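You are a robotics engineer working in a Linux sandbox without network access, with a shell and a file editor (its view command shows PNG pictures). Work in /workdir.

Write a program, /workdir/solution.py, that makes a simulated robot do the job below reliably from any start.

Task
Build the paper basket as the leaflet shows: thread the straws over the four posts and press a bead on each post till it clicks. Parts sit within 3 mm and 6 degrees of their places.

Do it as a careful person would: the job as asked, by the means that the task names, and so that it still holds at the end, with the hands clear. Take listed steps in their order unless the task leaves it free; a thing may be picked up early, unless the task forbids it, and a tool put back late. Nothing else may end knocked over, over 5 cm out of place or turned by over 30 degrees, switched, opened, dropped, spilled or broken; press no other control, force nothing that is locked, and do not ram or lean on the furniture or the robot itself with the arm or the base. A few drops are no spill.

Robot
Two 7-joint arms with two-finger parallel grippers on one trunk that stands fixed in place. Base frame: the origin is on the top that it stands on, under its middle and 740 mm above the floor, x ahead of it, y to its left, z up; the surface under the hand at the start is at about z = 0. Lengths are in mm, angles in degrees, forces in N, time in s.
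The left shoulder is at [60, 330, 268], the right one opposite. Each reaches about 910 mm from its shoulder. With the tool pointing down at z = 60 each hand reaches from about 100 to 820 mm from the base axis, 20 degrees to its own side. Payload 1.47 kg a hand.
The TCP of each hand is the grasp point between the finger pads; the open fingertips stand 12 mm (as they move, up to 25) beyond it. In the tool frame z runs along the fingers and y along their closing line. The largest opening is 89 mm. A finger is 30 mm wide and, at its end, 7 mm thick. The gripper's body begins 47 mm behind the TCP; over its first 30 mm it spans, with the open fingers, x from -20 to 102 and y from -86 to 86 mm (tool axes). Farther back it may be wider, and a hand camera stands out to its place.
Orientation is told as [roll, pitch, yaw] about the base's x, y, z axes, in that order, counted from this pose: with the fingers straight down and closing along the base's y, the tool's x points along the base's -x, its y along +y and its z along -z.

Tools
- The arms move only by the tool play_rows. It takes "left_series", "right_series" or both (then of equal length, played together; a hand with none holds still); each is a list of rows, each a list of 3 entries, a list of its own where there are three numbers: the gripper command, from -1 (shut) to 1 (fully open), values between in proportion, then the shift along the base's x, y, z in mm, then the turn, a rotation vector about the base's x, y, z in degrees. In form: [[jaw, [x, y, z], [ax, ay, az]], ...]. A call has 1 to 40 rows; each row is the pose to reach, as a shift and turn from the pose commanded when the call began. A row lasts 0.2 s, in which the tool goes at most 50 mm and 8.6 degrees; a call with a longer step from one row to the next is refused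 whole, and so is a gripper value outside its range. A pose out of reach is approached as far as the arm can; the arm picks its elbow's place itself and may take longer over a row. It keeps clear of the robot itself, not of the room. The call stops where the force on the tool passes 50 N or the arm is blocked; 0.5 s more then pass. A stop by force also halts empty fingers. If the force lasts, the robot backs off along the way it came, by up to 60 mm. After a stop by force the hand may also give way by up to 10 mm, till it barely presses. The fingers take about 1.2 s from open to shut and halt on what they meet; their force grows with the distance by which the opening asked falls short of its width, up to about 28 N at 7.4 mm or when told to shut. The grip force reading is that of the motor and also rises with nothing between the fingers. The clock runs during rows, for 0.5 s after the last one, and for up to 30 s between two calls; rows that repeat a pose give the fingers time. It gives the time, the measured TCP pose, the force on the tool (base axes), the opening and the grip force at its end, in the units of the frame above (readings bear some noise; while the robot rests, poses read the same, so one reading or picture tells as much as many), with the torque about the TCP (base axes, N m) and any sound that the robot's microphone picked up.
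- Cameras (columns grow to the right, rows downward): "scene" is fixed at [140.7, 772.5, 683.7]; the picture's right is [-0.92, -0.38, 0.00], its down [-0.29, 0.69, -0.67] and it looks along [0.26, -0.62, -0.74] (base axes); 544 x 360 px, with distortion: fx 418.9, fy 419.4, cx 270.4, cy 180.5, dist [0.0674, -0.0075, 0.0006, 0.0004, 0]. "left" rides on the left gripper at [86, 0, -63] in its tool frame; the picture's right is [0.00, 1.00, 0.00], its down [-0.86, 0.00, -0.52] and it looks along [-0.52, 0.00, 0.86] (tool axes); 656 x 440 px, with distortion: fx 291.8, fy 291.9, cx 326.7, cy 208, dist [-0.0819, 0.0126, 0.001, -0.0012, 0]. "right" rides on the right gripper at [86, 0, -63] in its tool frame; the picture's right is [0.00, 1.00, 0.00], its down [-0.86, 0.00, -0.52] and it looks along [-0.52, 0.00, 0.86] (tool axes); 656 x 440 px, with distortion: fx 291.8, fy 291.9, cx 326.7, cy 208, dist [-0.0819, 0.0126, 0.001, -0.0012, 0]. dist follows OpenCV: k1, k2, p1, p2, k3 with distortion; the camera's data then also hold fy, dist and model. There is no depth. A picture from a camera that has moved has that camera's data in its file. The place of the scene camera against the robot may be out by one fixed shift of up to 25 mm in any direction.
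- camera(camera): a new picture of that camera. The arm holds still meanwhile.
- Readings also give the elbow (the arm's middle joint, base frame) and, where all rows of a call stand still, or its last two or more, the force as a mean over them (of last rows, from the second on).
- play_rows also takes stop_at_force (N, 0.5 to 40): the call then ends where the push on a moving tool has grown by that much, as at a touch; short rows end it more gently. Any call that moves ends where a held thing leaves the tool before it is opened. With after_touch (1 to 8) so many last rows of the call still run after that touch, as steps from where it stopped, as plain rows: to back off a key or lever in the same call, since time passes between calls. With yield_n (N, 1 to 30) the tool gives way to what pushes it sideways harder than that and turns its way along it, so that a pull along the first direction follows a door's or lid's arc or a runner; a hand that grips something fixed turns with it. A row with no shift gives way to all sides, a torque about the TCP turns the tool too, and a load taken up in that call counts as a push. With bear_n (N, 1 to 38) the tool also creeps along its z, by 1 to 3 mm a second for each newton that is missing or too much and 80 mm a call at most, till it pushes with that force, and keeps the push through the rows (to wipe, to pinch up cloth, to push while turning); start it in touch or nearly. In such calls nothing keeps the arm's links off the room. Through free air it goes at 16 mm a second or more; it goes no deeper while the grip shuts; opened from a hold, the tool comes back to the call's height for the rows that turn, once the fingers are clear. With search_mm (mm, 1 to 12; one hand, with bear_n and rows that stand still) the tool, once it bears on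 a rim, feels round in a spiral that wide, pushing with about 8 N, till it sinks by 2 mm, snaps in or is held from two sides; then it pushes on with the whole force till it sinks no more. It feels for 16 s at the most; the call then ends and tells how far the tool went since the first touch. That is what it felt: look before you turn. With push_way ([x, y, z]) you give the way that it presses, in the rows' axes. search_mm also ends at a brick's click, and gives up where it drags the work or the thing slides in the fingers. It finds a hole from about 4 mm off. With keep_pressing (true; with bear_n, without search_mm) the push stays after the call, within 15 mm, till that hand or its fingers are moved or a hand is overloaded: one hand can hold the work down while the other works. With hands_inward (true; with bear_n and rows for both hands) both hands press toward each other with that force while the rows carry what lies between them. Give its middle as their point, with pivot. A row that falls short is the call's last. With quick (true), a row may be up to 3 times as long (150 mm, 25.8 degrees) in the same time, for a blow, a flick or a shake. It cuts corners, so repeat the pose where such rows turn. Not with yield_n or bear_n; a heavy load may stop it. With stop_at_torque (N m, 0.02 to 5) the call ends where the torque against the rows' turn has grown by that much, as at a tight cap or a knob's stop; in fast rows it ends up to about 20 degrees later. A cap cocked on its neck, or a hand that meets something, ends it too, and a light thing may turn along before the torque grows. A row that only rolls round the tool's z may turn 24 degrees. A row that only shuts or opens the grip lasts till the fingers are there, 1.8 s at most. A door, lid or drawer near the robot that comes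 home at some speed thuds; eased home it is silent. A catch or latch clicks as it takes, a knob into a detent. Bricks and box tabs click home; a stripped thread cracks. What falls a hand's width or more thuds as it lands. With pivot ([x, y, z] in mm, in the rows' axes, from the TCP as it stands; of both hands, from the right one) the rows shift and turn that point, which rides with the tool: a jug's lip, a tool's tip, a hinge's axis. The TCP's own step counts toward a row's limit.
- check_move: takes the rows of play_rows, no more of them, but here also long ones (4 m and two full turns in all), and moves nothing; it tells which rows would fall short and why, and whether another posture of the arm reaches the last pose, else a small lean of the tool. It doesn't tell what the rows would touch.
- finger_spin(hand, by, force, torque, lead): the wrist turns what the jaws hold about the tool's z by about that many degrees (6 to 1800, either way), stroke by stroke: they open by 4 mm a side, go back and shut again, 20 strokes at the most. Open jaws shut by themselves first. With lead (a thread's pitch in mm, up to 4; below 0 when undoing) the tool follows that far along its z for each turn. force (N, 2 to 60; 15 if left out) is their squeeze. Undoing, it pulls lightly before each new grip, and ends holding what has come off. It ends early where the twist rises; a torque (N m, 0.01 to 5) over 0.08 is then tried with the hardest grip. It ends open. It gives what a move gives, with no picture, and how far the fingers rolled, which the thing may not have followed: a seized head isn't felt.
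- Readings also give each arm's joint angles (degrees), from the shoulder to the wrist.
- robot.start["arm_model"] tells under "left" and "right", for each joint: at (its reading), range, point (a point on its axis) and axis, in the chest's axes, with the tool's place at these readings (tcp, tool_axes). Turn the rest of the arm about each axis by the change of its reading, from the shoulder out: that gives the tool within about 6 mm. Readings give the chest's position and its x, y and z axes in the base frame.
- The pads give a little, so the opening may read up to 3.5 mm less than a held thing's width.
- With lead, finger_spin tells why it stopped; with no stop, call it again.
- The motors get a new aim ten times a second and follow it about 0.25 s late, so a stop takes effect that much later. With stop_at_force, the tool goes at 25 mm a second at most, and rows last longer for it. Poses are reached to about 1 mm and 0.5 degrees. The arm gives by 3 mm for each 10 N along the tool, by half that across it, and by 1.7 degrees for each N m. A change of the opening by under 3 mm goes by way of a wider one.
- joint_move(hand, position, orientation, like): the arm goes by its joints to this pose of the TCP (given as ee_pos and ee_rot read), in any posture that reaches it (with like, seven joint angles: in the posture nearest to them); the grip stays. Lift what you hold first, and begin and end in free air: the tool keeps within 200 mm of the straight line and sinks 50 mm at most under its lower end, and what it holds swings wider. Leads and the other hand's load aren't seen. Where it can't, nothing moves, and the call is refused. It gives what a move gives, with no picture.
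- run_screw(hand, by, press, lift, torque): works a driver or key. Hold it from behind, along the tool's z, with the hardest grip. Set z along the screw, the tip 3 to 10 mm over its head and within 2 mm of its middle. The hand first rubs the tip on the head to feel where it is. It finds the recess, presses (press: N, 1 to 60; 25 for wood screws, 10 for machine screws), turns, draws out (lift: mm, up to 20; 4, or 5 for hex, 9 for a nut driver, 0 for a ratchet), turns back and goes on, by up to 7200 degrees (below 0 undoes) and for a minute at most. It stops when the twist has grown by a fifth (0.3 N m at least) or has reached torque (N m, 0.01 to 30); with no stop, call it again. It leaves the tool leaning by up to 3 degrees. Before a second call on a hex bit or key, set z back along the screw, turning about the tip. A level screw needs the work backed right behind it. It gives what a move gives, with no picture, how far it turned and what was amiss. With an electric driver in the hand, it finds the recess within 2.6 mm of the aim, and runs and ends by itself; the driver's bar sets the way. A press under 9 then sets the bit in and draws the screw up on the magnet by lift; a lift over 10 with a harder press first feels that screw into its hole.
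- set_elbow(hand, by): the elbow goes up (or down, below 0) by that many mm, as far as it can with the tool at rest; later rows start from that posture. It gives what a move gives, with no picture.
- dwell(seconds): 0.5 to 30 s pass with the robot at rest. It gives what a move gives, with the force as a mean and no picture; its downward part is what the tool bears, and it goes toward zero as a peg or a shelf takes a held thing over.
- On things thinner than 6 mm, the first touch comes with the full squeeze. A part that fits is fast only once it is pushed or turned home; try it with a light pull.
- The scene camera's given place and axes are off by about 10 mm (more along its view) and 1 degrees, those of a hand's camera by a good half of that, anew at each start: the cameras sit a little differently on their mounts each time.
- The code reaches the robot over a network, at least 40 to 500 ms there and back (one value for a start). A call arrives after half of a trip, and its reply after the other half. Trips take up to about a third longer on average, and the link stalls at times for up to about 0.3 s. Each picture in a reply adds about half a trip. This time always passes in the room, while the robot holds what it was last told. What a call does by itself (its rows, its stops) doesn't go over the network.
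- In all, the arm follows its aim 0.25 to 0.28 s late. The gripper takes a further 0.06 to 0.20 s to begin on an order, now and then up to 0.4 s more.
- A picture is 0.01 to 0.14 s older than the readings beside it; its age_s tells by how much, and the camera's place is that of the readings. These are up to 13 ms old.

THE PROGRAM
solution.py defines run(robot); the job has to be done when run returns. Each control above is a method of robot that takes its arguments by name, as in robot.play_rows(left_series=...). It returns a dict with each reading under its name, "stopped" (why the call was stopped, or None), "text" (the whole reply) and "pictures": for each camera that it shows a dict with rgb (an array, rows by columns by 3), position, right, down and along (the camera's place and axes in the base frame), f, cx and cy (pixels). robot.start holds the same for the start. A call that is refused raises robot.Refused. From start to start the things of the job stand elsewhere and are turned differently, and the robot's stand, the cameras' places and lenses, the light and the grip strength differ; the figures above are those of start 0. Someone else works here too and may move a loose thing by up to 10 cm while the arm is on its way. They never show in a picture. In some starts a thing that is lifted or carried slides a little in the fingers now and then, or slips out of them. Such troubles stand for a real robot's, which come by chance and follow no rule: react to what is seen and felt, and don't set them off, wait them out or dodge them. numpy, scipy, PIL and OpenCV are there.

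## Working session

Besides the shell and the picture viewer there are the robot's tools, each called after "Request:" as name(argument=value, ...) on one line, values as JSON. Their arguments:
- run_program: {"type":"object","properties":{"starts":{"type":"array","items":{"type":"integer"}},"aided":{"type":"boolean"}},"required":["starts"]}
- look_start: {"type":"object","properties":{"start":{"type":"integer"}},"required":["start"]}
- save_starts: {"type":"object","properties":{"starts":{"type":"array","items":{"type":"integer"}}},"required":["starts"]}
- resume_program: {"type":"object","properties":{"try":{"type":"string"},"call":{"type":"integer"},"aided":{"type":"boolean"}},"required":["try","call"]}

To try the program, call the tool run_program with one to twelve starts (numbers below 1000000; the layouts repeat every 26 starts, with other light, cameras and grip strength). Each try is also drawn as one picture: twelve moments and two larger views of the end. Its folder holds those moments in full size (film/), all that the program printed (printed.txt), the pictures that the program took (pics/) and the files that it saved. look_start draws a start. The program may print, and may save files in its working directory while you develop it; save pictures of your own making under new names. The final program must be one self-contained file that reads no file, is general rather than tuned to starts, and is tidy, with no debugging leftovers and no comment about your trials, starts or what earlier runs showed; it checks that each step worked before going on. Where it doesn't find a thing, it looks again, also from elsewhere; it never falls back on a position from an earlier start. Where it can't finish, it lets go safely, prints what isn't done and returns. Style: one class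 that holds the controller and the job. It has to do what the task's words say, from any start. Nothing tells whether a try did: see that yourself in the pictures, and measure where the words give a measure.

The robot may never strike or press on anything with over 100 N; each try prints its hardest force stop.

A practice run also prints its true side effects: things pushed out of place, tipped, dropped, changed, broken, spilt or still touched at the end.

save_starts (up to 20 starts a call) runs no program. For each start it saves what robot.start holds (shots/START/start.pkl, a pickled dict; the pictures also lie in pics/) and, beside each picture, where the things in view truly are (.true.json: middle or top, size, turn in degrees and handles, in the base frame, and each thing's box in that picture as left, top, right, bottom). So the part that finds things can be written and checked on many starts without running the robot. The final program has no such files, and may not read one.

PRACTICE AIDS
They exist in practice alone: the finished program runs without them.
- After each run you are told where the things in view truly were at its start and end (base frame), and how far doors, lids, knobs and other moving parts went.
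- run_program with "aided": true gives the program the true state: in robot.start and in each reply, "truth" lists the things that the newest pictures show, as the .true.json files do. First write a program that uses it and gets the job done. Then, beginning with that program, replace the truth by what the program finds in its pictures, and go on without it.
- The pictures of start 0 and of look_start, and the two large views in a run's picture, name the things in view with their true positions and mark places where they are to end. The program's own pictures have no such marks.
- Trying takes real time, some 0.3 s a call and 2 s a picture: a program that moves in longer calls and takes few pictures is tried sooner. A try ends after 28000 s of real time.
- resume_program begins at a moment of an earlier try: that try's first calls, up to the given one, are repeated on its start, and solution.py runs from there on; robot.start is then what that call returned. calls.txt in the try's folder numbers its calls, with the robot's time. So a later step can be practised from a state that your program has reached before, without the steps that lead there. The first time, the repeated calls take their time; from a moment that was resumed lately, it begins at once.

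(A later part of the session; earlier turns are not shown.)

Request:
run_program(starts=[92,93,94,95,96,97,98,99,100,101,102,103], aided=false)

```text
start 92: the program ran to its end; ended at 448 s after 243 calls; force stops 0; side effects: none; picture: runs/040_start92/film.png
truly, at the start (base frame, mm): basket base middle [361.0, 253.0, 38.0], turned -84.0 degrees; blue straw middle [315.0, 71.0, 6.0], turned -99.0 degrees; blue straw middle [270.0, 436.0, 6.0], turned -82.0 degrees; black straw middle [351.0, 437.0, 6.0], turned -87.0 degrees; black straw middle [130.0, 115.0, 6.0], turned -95.0 degrees; purple straw middle [180.0, 308.0, 6.0], turned -96.0 degrees; purple straw middle [408.0, 77.0, 6.0], turned -78.0 degrees; black straw middle [178.0, 95.0, 6.0], turned -86.0 degrees; black straw middle [317.0, 411.0, 6.0], turned -89.0 degrees; teal straw middle [419.0, 416.0, 6.0], turned -92.0 degrees; teal straw middle [364.0, 61.0, 6.0], turned -90.0 degrees; wooden bead middle [257.0, 312.0, 8.0], turned -4.0 degrees; wooden bead middle [246.0, 251.0, 8.0], turned -15.0 degrees; wooden bead middle [268.0, 151.0, 8.0], turned 3.0 degrees; wooden bead middle [228.0, 122.0, 8.0], turned -27.0 degrees; bearing block middle [408.0, -90.0, 14.0], turned -96.0 degrees
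truly, at the end (base frame, mm): basket base middle [363.0, 252.0, 38.0], turned -85.0 degrees; blue straw middle [414.0, 256.0, 14.0], turned -85.0 degrees; blue straw middle [314.0, 248.0, 14.0], turned -85.0 degrees; black straw middle [368.0, 201.0, 25.0], turned -175.0 degrees; black straw middle [368.0, 201.0, 47.0], turned 5.0 degrees; purple straw middle [314.0, 248.0, 36.0], turned -85.0 degrees; purple straw middle [413.0, 255.0, 36.0], turned -85.0 degrees; black straw middle [360.0, 301.0, 47.0], turned 5.0 degrees; black straw middle [359.0, 301.0, 25.0], turned -175.0 degrees; teal straw middle [413.0, 257.0, 58.0], turned -85.0 degrees; teal straw middle [314.0, 247.0, 58.0], turned -85.0 degrees; wooden bead middle [309.0, 297.0, 71.0], turned 116.0 degrees; wooden bead middle [318.0, 197.0, 71.0], turned 94.0 degrees; wooden bead middle [418.0, 206.0, 71.0], turned 32.0 degrees; wooden bead middle [409.0, 306.0, 71.0], turned -176.0 degrees; leaflet middle [559.0, 319.0, 133.0], turned -86.0 degrees
Part 6: the fingers missed a purple part.

start 93: the program ran to its end; ended at 528 s after 264 calls; force stops 0; side effects: none; picture: runs/040_start93/film.png
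truly, at the start (base frame, mm): basket base middle [351.0, 233.0, 38.0], turned -95.0 degrees; blue straw middle [305.0, 51.0, 6.0], turned -86.0 degrees; blue straw middle [261.0, 411.0, 6.0], turned -84.0 degrees; black straw middle [349.0, 417.0, 6.0], turned -91.0 degrees; black straw middle [210.0, 61.0, 6.0], turned -110.0 degrees; purple straw middle [189.0, 418.0, 6.0], turned -69.0 degrees; purple straw middle [413.0, 70.0, 6.0], turned -81.0 degrees; black straw middle [270.0, 71.0, 6.0], turned -88.0 degrees; black straw middle [300.0, 413.0, 6.0], turned -91.0 degrees; teal straw middle [389.0, 385.0, 6.0], turned -87.0 degrees; teal straw middle [364.0, 58.0, 6.0], turned -88.0 degrees; wooden bead middle [171.0, 201.0, 8.0], turned -21.0 degrees; wooden bead middle [242.0, 296.0, 8.0], turned -3.0 degrees; wooden bead middle [209.0, 255.0, 8.0], turned -6.0 degrees; wooden bead middle [229.0, 203.0, 8.0], turned -12.0 degrees; leaflet middle [577.0, 339.0, 133.0], turned -80.0 degrees
truly, at the end (base frame, mm): basket base middle [358.0, 233.0, 38.0], turned -93.0 degrees; blue straw middle [408.0, 230.0, 14.0], turned -93.0 degrees; blue straw middle [309.0, 236.0, 14.0], turned -93.0 degrees; black straw middle [361.0, 283.0, 25.0], turned -3.0 degrees; black straw middle [355.0, 183.0, 47.0], turned -3.0 degrees; purple straw middle [309.0, 236.0, 36.0], turned -93.0 degrees; purple straw middle [408.0, 230.0, 36.0], turned -93.0 degrees; black straw middle [355.0, 183.0, 25.0], turned -3.0 degrees; black straw middle [361.0, 282.0, 47.0], turned 177.0 degrees; teal straw middle [407.0, 230.0, 58.0], turned -93.0 degrees; teal straw middle [308.0, 236.0, 58.0], turned -94.0 degrees; wooden bead middle [305.0, 186.0, 71.0], turned -138.0 degrees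; wooden bead middle [411.0, 280.0, 71.0], turned -170.0 degrees; wooden bead middle [311.0, 286.0, 71.0], turned 41.0 degrees; wooden bead middle [405.0, 180.0, 71.0], turned 176.0 degrees; leaflet middle [577.0, 339.0, 133.0], turned -80.0 degrees

start 94: the program ran to its end; ended at 468 s after 246 calls; force stops 0; side effects: none; picture: runs/040_start94/film.png
truly, at the start (base frame, mm): basket base middle [384.0, 248.0, 38.0], turned -94.0 degrees; blue straw middle [322.0, 46.0, 6.0], turned -91.0 degrees; blue straw middle [267.0, 349.0, 6.0], turned -86.0 degrees; black straw middle [452.0, 416.0, 6.0], turned -88.0 degrees; black straw middle [153.0, 60.0, 6.0], turned -125.0 degrees; purple straw middle [190.0, 402.0, 6.0], turned -85.0 degrees; purple straw middle [427.0, 65.0, 6.0], turned -58.0 degrees; black straw middle [272.0, 37.0, 6.0], turned -74.0 degrees; black straw middle [321.0, 456.0, 6.0], turned -77.0 degrees; teal straw middle [398.0, 428.0, 6.0], turned -92.0 degrees; teal straw middle [359.0, 59.0, 6.0], turned -83.0 degrees; wooden bead middle [160.0, 266.0, 8.0], turned -10.0 degrees; wooden bead middle [255.0, 166.0, 8.0], turned -15.0 degrees; wooden bead middle [258.0, 249.0, 8.0], turned 7.0 degrees; wooden bead middle [287.0, 130.0, 8.0], turned 9.0 degrees; leaflet middle [580.0, 367.0, 133.0], turned -90.0 degrees
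truly, at the end (base frame, mm): basket base middle [385.0, 247.0, 38.0], turned -93.0 degrees; blue straw middle [435.0, 245.0, 14.0], turned -93.0 degrees; blue straw middle [336.0, 250.0, 14.0], turned -93.0 degrees; black straw middle [388.0, 298.0, 25.0], turned -3.0 degrees; black straw middle [383.0, 197.0, 47.0], turned 177.0 degrees; purple straw middle [336.0, 250.0, 36.0], turned -93.0 degrees; purple straw middle [435.0, 245.0, 36.0], turned -93.0 degrees; black straw middle [382.0, 197.0, 25.0], turned -3.0 degrees; black straw middle [388.0, 297.0, 47.0], turned 177.0 degrees; teal straw middle [435.0, 245.0, 58.0], turned -93.0 degrees; teal straw middle [335.0, 250.0, 58.0], turned -93.0 degrees; wooden bead middle [333.0, 200.0, 71.0], turned -115.0 degrees; wooden bead middle [438.0, 295.0, 71.0], turned -104.0 degrees; wooden bead middle [338.0, 300.0, 71.0], turned 5.0 degrees; wooden bead middle [433.0, 195.0, 71.0], turned -172.0 degrees; leaflet middle [580.0, 367.0, 133.0], turned -90.0 degrees
Part 6: a part slipped out of the fingers.

start 95: the program ran to its end; ended at 444 s after 245 calls; force stops 0; side effects: none; picture: runs/040_start95/film.png
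truly, at the start (base frame, mm): basket base middle [318.0, 242.0, 38.0], turned -96.0 degrees; blue straw middle [318.0, 42.0, 6.0], turned -96.0 degrees; blue straw middle [276.0, 449.0, 6.0], turned -99.0 degrees; black straw middle [372.0, 430.0, 6.0], turned -97.0 degrees; black straw middle [126.0, 108.0, 6.0], turned -61.0 degrees; purple straw middle [174.0, 407.0, 6.0], turned -71.0 degrees; purple straw middle [411.0, 56.0, 6.0], turned -94.0 degrees; black straw middle [245.0, 32.0, 6.0], turned -52.0 degrees; black straw middle [330.0, 440.0, 6.0], turned -89.0 degrees; teal straw middle [414.0, 463.0, 6.0], turned -90.0 degrees; teal straw middle [370.0, 68.0, 6.0], turned -86.0 degrees; wooden bead middle [283.0, 353.0, 8.0], turned -13.0 degrees; wooden bead middle [173.0, 216.0, 8.0], turned -29.0 degrees; wooden bead middle [214.0, 274.0, 8.0], turned 28.0 degrees; wooden bead middle [194.0, 150.0, 8.0], turned 33.0 degrees; bearing block middle [473.0, -85.0, 14.0], turned -83.0 degrees
truly, at the end (base frame, mm): basket base middle [322.0, 244.0, 38.0], turned -96.0 degrees; blue straw middle [372.0, 239.0, 14.0], turned -96.0 degrees; blue straw middle [273.0, 248.0, 14.0], turned -96.0 degrees; black straw middle [328.0, 293.0, 25.0], turned -5.0 degrees; black straw middle [317.0, 195.0, 47.0], turned -6.0 degrees; purple straw middle [272.0, 249.0, 36.0], turned -96.0 degrees; purple straw middle [373.0, 240.0, 36.0], turned -96.0 degrees; black straw middle [317.0, 195.0, 25.0], turned -6.0 degrees; black straw middle [327.0, 294.0, 47.0], turned -5.0 degrees; teal straw middle [273.0, 248.0, 58.0], turned -96.0 degrees; teal straw middle [372.0, 239.0, 58.0], turned -96.0 degrees; wooden bead middle [377.0, 289.0, 71.0], turned 175.0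 degrees; wooden bead middle [267.0, 199.0, 71.0], turned -29.0 degrees; wooden bead middle [277.0, 299.0, 71.0], turned -141.0 degrees; wooden bead middle [367.0, 189.0, 71.0], turned 173.0 degrees; leaflet middle [585.0, 254.0, 133.0], turned -98.0 degrees

start 96: the program ran to its end; ended at 623 s after 312 calls; force stops 0; side effects: none; picture: runs/040_start96/film.png
truly, at the start (base frame, mm): basket base middle [331.0, 242.0, 38.0], turned -105.0 degrees; blue straw middle [308.0, 62.0, 6.0], turned -93.0 degrees; blue straw middle [155.0, 389.0, 6.0], turned -111.0 degrees; black straw middle [281.0, 416.0, 6.0], turned -91.0 degrees; black straw middle [154.0, 176.0, 6.0], turned -64.0 degrees; purple straw middle [237.0, 414.0, 6.0], turned -102.0 degrees; purple straw middle [461.0, 73.0, 6.0], turned -78.0 degrees; black straw middle [257.0, 37.0, 6.0], turned -75.0 degrees; black straw middle [361.0, 403.0, 6.0], turned -108.0 degrees; teal straw middle [467.0, 371.0, 6.0], turned -67.0 degrees; teal straw middle [381.0, 65.0, 6.0], turned -98.0 degrees; wooden bead middle [177.0, 299.0, 8.0], turned -3.0 degrees; wooden bead middle [218.0, 316.0, 8.0], turned -7.0 degrees; wooden bead middle [185.0, 263.0, 8.0], turned -16.0 degrees; wooden bead middle [216.0, 130.0, 8.0], turned -14.0 degrees; leaflet middle [621.0, 155.0, 133.0], turned -92.0 degrees
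truly, at the end (base frame, mm): basket base middle [333.0, 241.0, 38.0], turned -104.0 degrees; blue straw middle [383.0, 229.0, 14.0], turned -104.0 degrees; blue straw middle [285.0, 252.0, 14.0], turned -104.0 degrees; black straw middle [346.0, 289.0, 47.0], turned 167.0 degrees; black straw middle [322.0, 193.0, 47.0], turned -14.0 degrees; purple straw middle [285.0, 252.0, 36.0], turned -104.0 degrees; purple straw middle [382.0, 229.0, 36.0], turned -104.0 degrees; black straw middle [322.0, 193.0, 25.0], turned -14.0 degrees; black straw middle [346.0, 289.0, 25.0], turned 166.0 degrees; teal straw middle [285.0, 252.0, 58.0], turned -104.0 degrees; teal straw middle [382.0, 229.0, 58.0], turned -104.0 degrees; wooden bead middle [273.0, 204.0, 71.0], turned -149.0 degrees; wooden bead middle [394.0, 278.0, 71.0], turned 121.0 degrees; wooden bead middle [297.0, 301.0, 71.0], turned 150.0 degrees; wooden bead middle [370.0, 181.0, 71.0], turned 76.0 degrees; drive roller middle [272.0, -120.0, 21.0], turned 180.0 degrees
Part 2: a part slipped out of the fingers.

start 97: the program ran to its end; ended at 492 s after 277 calls; force stops 0; side effects: none; picture: runs/040_start97/film.png
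truly, at the start (base frame, mm): basket base middle [358.0, 243.0, 38.0], turned -92.0 degrees; blue straw middle [316.0, 82.0, 6.0], turned -89.0 degrees; blue straw middle [273.0, 453.0, 6.0], turned -92.0 degrees; black straw middle [371.0, 449.0, 6.0], turned -91.0 degrees; black straw middle [138.0, 146.0, 6.0], turned -82.0 degrees; purple straw middle [164.0, 364.0, 6.0], turned -72.0 degrees; purple straw middle [421.0, 82.0, 6.0], turned -96.0 degrees; black straw middle [225.0, 77.0, 6.0], turned -81.0 degrees; black straw middle [337.0, 454.0, 6.0], turned -94.0 degrees; teal straw middle [417.0, 399.0, 6.0], turned -96.0 degrees; teal straw middle [365.0, 87.0, 6.0], turned -105.0 degrees; wooden bead middle [342.0, 351.0, 8.0], turned 27.0 degrees; wooden bead middle [242.0, 323.0, 8.0], turned -17.0 degrees; wooden bead middle [200.0, 226.0, 8.0], turned -6.0 degrees; wooden bead middle [164.0, 237.0, 8.0], turned 10.0 degrees; bearing block middle [408.0, -90.0, 14.0], turned -96.0 degrees
truly, at the end (base frame, mm): basket base middle [359.0, 244.0, 38.0], turned -92.0 degrees; blue straw middle [409.0, 242.0, 14.0], turned -92.0 degrees; blue straw middle [309.0, 246.0, 14.0], turned -92.0 degrees; black straw middle [361.0, 293.0, 25.0], turned -1.0 degrees; black straw middle [358.0, 194.0, 47.0], turned -2.0 degrees; purple straw middle [310.0, 246.0, 36.0], turned -92.0 degrees; purple straw middle [409.0, 242.0, 36.0], turned -92.0 degrees; black straw middle [358.0, 194.0, 25.0], turned -2.0 degrees; black straw middle [361.0, 294.0, 47.0], turned -2.0 degrees; teal straw middle [410.0, 242.0, 58.0], turned -92.0 degrees; teal straw middle [309.0, 246.0, 58.0], turned -92.0 degrees; wooden bead middle [407.0, 192.0, 71.0], turned 27.0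 degrees; wooden bead middle [411.0, 292.0, 71.0], turned -1.0 degrees; wooden bead middle [311.0, 295.0, 71.0], turned 43.0 degrees; wooden bead middle [308.0, 195.0, 71.0], turned 26.0 degrees; leaflet middle [589.0, 248.0, 133.0], turned -101.0 degrees

start 98: the program ran to its end; ended at 490 s after 262 calls; force stops 0; side effects: none; picture: runs/040_start98/film.png
truly, at the start (base frame, mm): basket base middle [339.0, 229.0, 38.0], turned -79.0 degrees; blue straw middle [311.0, 72.0, 6.0], turned -86.0 degrees; blue straw middle [178.0, 292.0, 6.0], turned -80.0 degrees; black straw middle [364.0, 422.0, 6.0], turned -87.0 degrees; purple straw middle [258.0, 394.0, 6.0], turned -89.0 degrees; purple straw middle [402.0, 46.0, 6.0], turned -95.0 degrees; black straw middle [251.0, 65.0, 6.0], turned -100.0 degrees; black straw middle [295.0, 424.0, 6.0], turned -83.0 degrees; teal straw middle [405.0, 411.0, 6.0], turned -88.0 degrees; teal straw middle [354.0, 69.0, 6.0], turned -83.0 degrees; wooden bead middle [224.0, 340.0, 8.0], turned 13.0 degrees; wooden bead middle [229.0, 267.0, 8.0], turned -6.0 degrees; wooden bead middle [232.0, 205.0, 8.0], turned 1.0 degrees; wooden bead middle [206.0, 153.0, 8.0], turned 2.0 degrees; leaflet middle [560.0, 194.0, 133.0], turned -93.0 degrees; bearing block middle [473.0, -85.0, 14.0], turned -83.0 degrees
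truly, at the end (base frame, mm): basket base middle [343.0, 225.0, 38.0], turned -79.0 degrees; blue straw middle [392.0, 235.0, 14.0], turned -79.0 degrees; blue straw middle [294.0, 216.0, 14.0], turned 101.0 degrees; black straw middle [334.0, 274.0, 25.0], turned 11.0 degrees; black straw middle [352.0, 176.0, 47.0], turned 11.0 degrees; purple straw middle [294.0, 216.0, 36.0], turned 101.0 degrees; purple straw middle [392.0, 235.0, 36.0], turned -79.0 degrees; black straw middle [353.0, 176.0, 25.0], turned 11.0 degrees; black straw middle [334.0, 274.0, 47.0], turned 11.0 degrees; teal straw middle [293.0, 217.0, 58.0], turned -79.0 degrees; teal straw middle [392.0, 235.0, 58.0], turned -79.0 degrees; wooden bead middle [303.0, 167.0, 71.0], turned -124.0 degrees; wooden bead middle [284.0, 265.0, 71.0], turned -159.0 degrees; wooden bead middle [383.0, 284.0, 71.0], turned 48.0 degrees; wooden bead middle [401.0, 186.0, 71.0], turned 147.0 degrees; leaflet middle [560.0, 194.0, 133.0], turned -93.0 degrees

start 99: the program ran to its end; ended at 544 s after 259 calls; force stops 0; side effects: none; picture: runs/040_start99/film.png
truly, at the start (base frame, mm): basket base middle [351.0, 246.0, 38.0], turned -83.0 degrees; blue straw middle [313.0, 85.0, 6.0], turned -94.0 degrees; blue straw middle [265.0, 418.0, 6.0], turned -87.0 degrees; black straw middle [359.0, 404.0, 6.0], turned -87.0 degrees; black straw middle [160.0, 54.0, 6.0], turned -127.0 degrees; purple straw middle [161.0, 295.0, 6.0], turned -72.0 degrees; purple straw middle [407.0, 84.0, 6.0], turned -86.0 degrees; black straw middle [245.0, 32.0, 6.0], turned -78.0 degrees; black straw middle [324.0, 456.0, 6.0], turned -88.0 degrees; teal straw middle [409.0, 414.0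, 6.0], turned -106.0 degrees; teal straw middle [359.0, 74.0, 6.0], turned -100.0 degrees; wooden bead middle [221.0, 309.0, 8.0], turned -15.0 degrees; wooden bead middle [307.0, 352.0, 8.0], turned -29.0 degrees; wooden bead middle [243.0, 240.0, 8.0], turned 26.0 degrees; wooden bead middle [250.0, 157.0, 8.0], turned 9.0 degrees; leaflet middle [595.0, 242.0, 133.0], turned -101.0 degrees
truly, at the end (base frame, mm): basket base middle [355.0, 245.0, 38.0], turned -84.0 degrees; blue straw middle [405.0, 251.0, 14.0], turned -83.0 degrees; blue straw middle [306.0, 240.0, 14.0], turned -84.0 degrees; black straw middle [350.0, 295.0, 25.0], turned 7.0 degrees; black straw middle [361.0, 196.0, 47.0], turned -173.0 degrees; purple straw middle [306.0, 240.0, 36.0], turned -84.0 degrees; purple straw middle [405.0, 252.0, 36.0], turned -84.0 degrees; black straw middle [361.0, 196.0, 25.0], turned 7.0 degrees; black straw middle [350.0, 295.0, 47.0], turned -173.0 degrees; teal straw middle [404.0, 252.0, 58.0], turned -83.0 degrees; teal straw middle [305.0, 240.0, 58.0], turned -83.0 degrees; wooden bead middle [311.0, 190.0, 71.0], turned -173.0 degrees; wooden bead middle [399.0, 301.0, 71.0], turned 140.0 degrees; wooden bead middle [300.0, 289.0, 71.0], turned -49.0 degrees; wooden bead middle [411.0, 201.0, 71.0], turned 40.0 degrees; leaflet middle [595.0, 242.0, 133.0], turned -101.0 degrees
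Part 10: the fingers missed a teal part.

start 100: the program ran to its end; ended at 564 s after 291 calls; force stops 0; side effects: none; picture: runs/040_start100/film.png
truly, at the start (base frame, mm): basket base middle [385.0, 232.0, 38.0], turned -84.0 degrees; blue straw middle [313.0, 34.0, 6.0], turned -93.0 degrees; blue straw middle [261.0, 454.0, 6.0], turned -89.0 degrees; black straw middle [367.0, 415.0, 6.0], turned -99.0 degrees; black straw middle [143.0, 166.0, 6.0], turned -78.0 degrees; purple straw middle [177.0, 397.0, 6.0], turned -59.0 degrees; purple straw middle [422.0, 64.0, 6.0], turned -97.0 degrees; black straw middle [231.0, 81.0, 6.0], turned -115.0 degrees; black straw middle [313.0, 437.0, 6.0], turned -105.0 degrees; teal straw middle [428.0, 403.0, 6.0], turned -98.0 degrees; teal straw middle [372.0, 35.0, 6.0], turned -91.0 degrees; wooden bead middle [263.0, 292.0, 8.0], turned -19.0 degrees; wooden bead middle [257.0, 349.0, 8.0], turned -18.0 degrees; wooden bead middle [218.0, 272.0, 8.0], turned -9.0 degrees; wooden bead middle [201.0, 229.0, 8.0], turned -10.0 degrees; bearing block middle [473.0, -85.0, 14.0], turned -83.0 degrees
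truly, at the end (base frame, mm): basket base middle [388.0, 229.0, 38.0], turned -84.0 degrees; blue straw middle [437.0, 234.0, 14.0], turned -84.0 degrees; blue straw middle [338.0, 223.0, 14.0], turned -83.0 degrees; black straw middle [383.0, 279.0, 25.0], turned 6.0 degrees; black straw middle [393.0, 179.0, 47.0], turned 6.0 degrees; purple straw middle [338.0, 223.0, 36.0], turned -84.0 degrees; purple straw middle [438.0, 234.0, 36.0], turned -84.0 degrees; black straw middle [393.0, 179.0, 25.0], turned -174.0 degrees; black straw middle [383.0, 278.0, 47.0], turned 6.0 degrees; teal straw middle [437.0, 234.0, 58.0], turned -83.0 degrees; teal straw middle [338.0, 223.0, 58.0], turned -84.0 degrees; wooden bead middle [443.0, 185.0, 71.0], turned 42.0 degrees; wooden bead middle [432.0, 284.0, 71.0], turned 97.0 degrees; wooden bead middle [332.0, 273.0, 71.0], turned 51.0 degrees; wooden bead middle [343.0, 174.0, 71.0], turned 6.0 degrees; leaflet middle [588.0, 196.0, 133.0], turned -95.0 degrees
Part 1: the fingers missed a blue part.

start 101: the program ran to its end; ended at 505 s after 274 calls; force stops 0; side effects: none; picture: runs/040_start101/film.png
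truly, at the start (base frame, mm): basket base middle [356.0, 241.0, 38.0], turned -104.0 degrees; blue straw middle [318.0, 57.0, 6.0], turned -86.0 degrees; blue straw middle [163.0, 394.0, 6.0], turned -92.0 degrees; black straw middle [364.0, 430.0, 6.0], turned -91.0 degrees; black straw middle [168.0, 102.0, 6.0], turned -103.0 degrees; purple straw middle [234.0, 395.0, 6.0], turned -125.0 degrees; purple straw middle [409.0, 66.0, 6.0], turned -95.0 degrees; black straw middle [247.0, 78.0, 6.0], turned -104.0 degrees; black straw middle [316.0, 419.0, 6.0], turned -86.0 degrees; teal straw middle [430.0, 453.0, 6.0], turned -119.0 degrees; teal straw middle [361.0, 64.0, 6.0], turned -94.0 degrees; wooden bead middle [173.0, 233.0, 8.0], turned 13.0 degrees; wooden bead middle [247.0, 275.0, 8.0], turned 13.0 degrees; wooden bead middle [226.0, 205.0, 8.0], turned -11.0 degrees; wooden bead middle [184.0, 290.0, 8.0], turned 32.0 degrees; bearing block middle [408.0, -90.0, 14.0], turned -96.0 degrees
truly, at the end (base frame, mm): basket base middle [359.0, 241.0, 38.0], turned -103.0 degrees; blue straw middle [408.0, 230.0, 14.0], turned -103.0 degrees; blue straw middle [310.0, 252.0, 14.0], turned 77.0 degrees; black straw middle [370.0, 289.0, 47.0], turned 168.0 degrees; black straw middle [348.0, 192.0, 47.0], turned -12.0 degrees; purple straw middle [310.0, 252.0, 36.0], turned -103.0 degrees; purple straw middle [408.0, 230.0, 36.0], turned -102.0 degrees; black straw middle [348.0, 192.0, 25.0], turned -13.0 degrees; black straw middle [370.0, 290.0, 25.0], turned 168.0 degrees; teal straw middle [310.0, 251.0, 58.0], turned -103.0 degrees; teal straw middle [407.0, 230.0, 58.0], turned -103.0 degrees; wooden bead middle [321.0, 301.0, 71.0],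 turned -167.0 degrees; wooden bead middle [418.0, 279.0, 71.0], turned 14.0 degrees; wooden bead middle [396.0, 182.0, 71.0], turned 20.0 degrees; wooden bead middle [299.0, 203.0, 71.0], turned -101.0 degrees; leaflet middle [605.0, 232.0, 133.0], turned -97.0 degrees

start 102: the program ran to its end; ended at 509 s after 264 calls; force stops 0; side effects: none; picture: runs/040_start102/film.png
truly, at the start (base frame, mm): basket base middle [335.0, 232.0, 38.0], turned -80.0 degrees; blue straw middle [330.0, 70.0, 6.0], turned -90.0 degrees; blue straw middle [185.0, 344.0, 6.0], turned -94.0 degrees; black straw middle [362.0, 412.0, 6.0], turned -86.0 degrees; black straw middle [118.0, 157.0, 6.0], turned -121.0 degrees; purple straw middle [238.0, 477.0, 6.0], turned -99.0 degrees; purple straw middle [412.0, 61.0, 6.0], turned -88.0 degrees; black straw middle [275.0, 49.0, 6.0], turned -69.0 degrees; black straw middle [282.0, 430.0, 6.0], turned -89.0 degrees; teal straw middle [421.0, 456.0, 6.0], turned -111.0 degrees; teal straw middle [364.0, 68.0, 6.0], turned -91.0 degrees; wooden bead middle [229.0, 330.0, 8.0], turned -10.0 degrees; wooden bead middle [271.0, 337.0, 8.0], turned -13.0 degrees; wooden bead middle [218.0, 234.0, 8.0], turned -21.0 degrees; wooden bead middle [211.0, 157.0, 8.0], turned 18.0 degrees; leaflet middle [584.0, 251.0, 133.0], turned -92.0 degrees
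truly, at the end (base frame, mm): basket base middle [338.0, 232.0, 38.0], turned -80.0 degrees; blue straw middle [387.0, 241.0, 14.0], turned -80.0 degrees; blue straw middle [289.0, 223.0, 14.0], turned -80.0 degrees; black straw middle [330.0, 281.0, 25.0], turned 11.0 degrees; black straw middle [347.0, 183.0, 47.0], turned 10.0 degrees; purple straw middle [289.0, 222.0, 36.0], turned 100.0 degrees; purple straw middle [387.0, 241.0, 36.0], turned -80.0 degrees; black straw middle [347.0, 183.0, 25.0], turned 10.0 degrees; black straw middle [330.0, 281.0, 47.0], turned 10.0 degrees; teal straw middle [289.0, 223.0, 58.0], turned 100.0 degrees; teal straw middle [387.0, 241.0, 58.0], turned -79.0 degrees; wooden bead middle [298.0, 174.0, 71.0], turned -170.0 degrees; wooden bead middle [378.0, 290.0, 71.0], turned 167.0 degrees; wooden bead middle [280.0, 272.0, 71.0], turned 176.0 degrees; wooden bead middle [396.0, 192.0, 71.0], turned -171.0 degrees; leaflet middle [584.0, 251.0, 133.0], turned -92.0 degrees

start 103: the program ran to its end; ended at 548 s after 261 calls; force stops 0; side effects: none; picture: runs/040_start103/film.png
truly, at the start (base frame, mm): basket base middle [346.0, 251.0, 38.0], turned -91.0 degrees; blue straw middle [310.0, 89.0, 6.0], turned -94.0 degrees; blue straw middle [272.0, 443.0, 6.0], turned -91.0 degrees; black straw middle [358.0, 408.0, 6.0], turned -90.0 degrees; black straw middle [122.0, 102.0, 6.0], turned -120.0 degrees; purple straw middle [177.0, 394.0, 6.0], turned -86.0 degrees; purple straw middle [406.0, 53.0, 6.0], turned -84.0 degrees; black straw middle [252.0, 57.0, 6.0], turned -83.0 degrees; black straw middle [313.0, 399.0, 6.0], turned -83.0 degrees; teal straw middle [407.0, 429.0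, 6.0], turned -93.0 degrees; teal straw middle [350.0, 35.0, 6.0], turned -95.0 degrees; wooden bead middle [171.0, 215.0, 8.0], turned -4.0 degrees; wooden bead middle [350.0, 137.0, 8.0], turned -1.0 degrees; wooden bead middle [222.0, 220.0, 8.0], turned -29.0 degrees; wooden bead middle [243.0, 262.0, 8.0], turned -25.0 degrees; leaflet middle [569.0, 173.0, 133.0], turned -81.0 degrees
truly, at the end (base frame, mm): basket base middle [349.0, 251.0, 38.0], turned -91.0 degrees; blue straw middle [398.0, 250.0, 14.0], turned -91.0 degrees; blue straw middle [299.0, 251.0, 14.0], turned -91.0 degrees; black straw middle [350.0, 300.0, 47.0], turned -1.0 degrees; black straw middle [348.0, 200.0, 47.0], turned -1.0 degrees; purple straw middle [299.0, 251.0, 36.0], turned -91.0 degrees; purple straw middle [398.0, 250.0, 36.0], turned -91.0 degrees; black straw middle [348.0, 201.0, 25.0], turned -1.0 degrees; black straw middle [349.0, 301.0, 25.0], turned 179.0 degrees; teal straw middle [399.0, 250.0, 58.0], turned -91.0 degrees; teal straw middle [299.0, 251.0, 58.0], turned -91.0 degrees; wooden bead middle [298.0, 201.0, 71.0], turned 27.0 degrees; wooden bead middle [398.0, 200.0, 71.0], turned -1.0 degrees; wooden bead middle [299.0, 301.0, 71.0], turned 167.0 degrees; wooden bead middle [399.0, 300.0, 71.0], turned 179.0 degrees; leaflet middle [569.0, 173.0, 133.0], turned -81.0 degrees
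```

```bash
cd /workdir; ls runs/040_start96; cat runs/040_start96/printed.txt; cat dev/sum.py | head -40
```

```text
calls.txt
film
film.png
pics
printed.txt
solution.py
Part 2: a part slipped out of the fingers.
import sys,glob,re,pickle,numpy as np
sys.path.insert(0,'/workdir')
for run in sorted(sum([glob.glob('/workdir/runs/'+a+'*') for a in sys.argv[1:]],[])):
    L=open(run+'/log.txt').read().split('\n'); part=None; ev=[]
    for i,l in enumerate(L):
        if l.startswith('part '): part=l.split()[1]
        for key in ('out of reach','pressed False','pop','thud','Not done','Traceback','! ','hardest','posture [','base False','LAY DOWN'):
            if key in l: ev.append('%s:%s@%d'%(part,key.strip(),i+1))
    log=pickle.load(open(run+'/log.pkl','rb'))
    J=np.array([r['left_joint angles'] for n,kw,r in log if 'left_joint angles' in r])
    print(run.split('/')[-1],'pics',sum(e[0]=='camera' for e in log),'j1',J[:,0].min(),J[:,0].max(),'j6min',J[:,5].min(),' '.join(ev[:24]))
```

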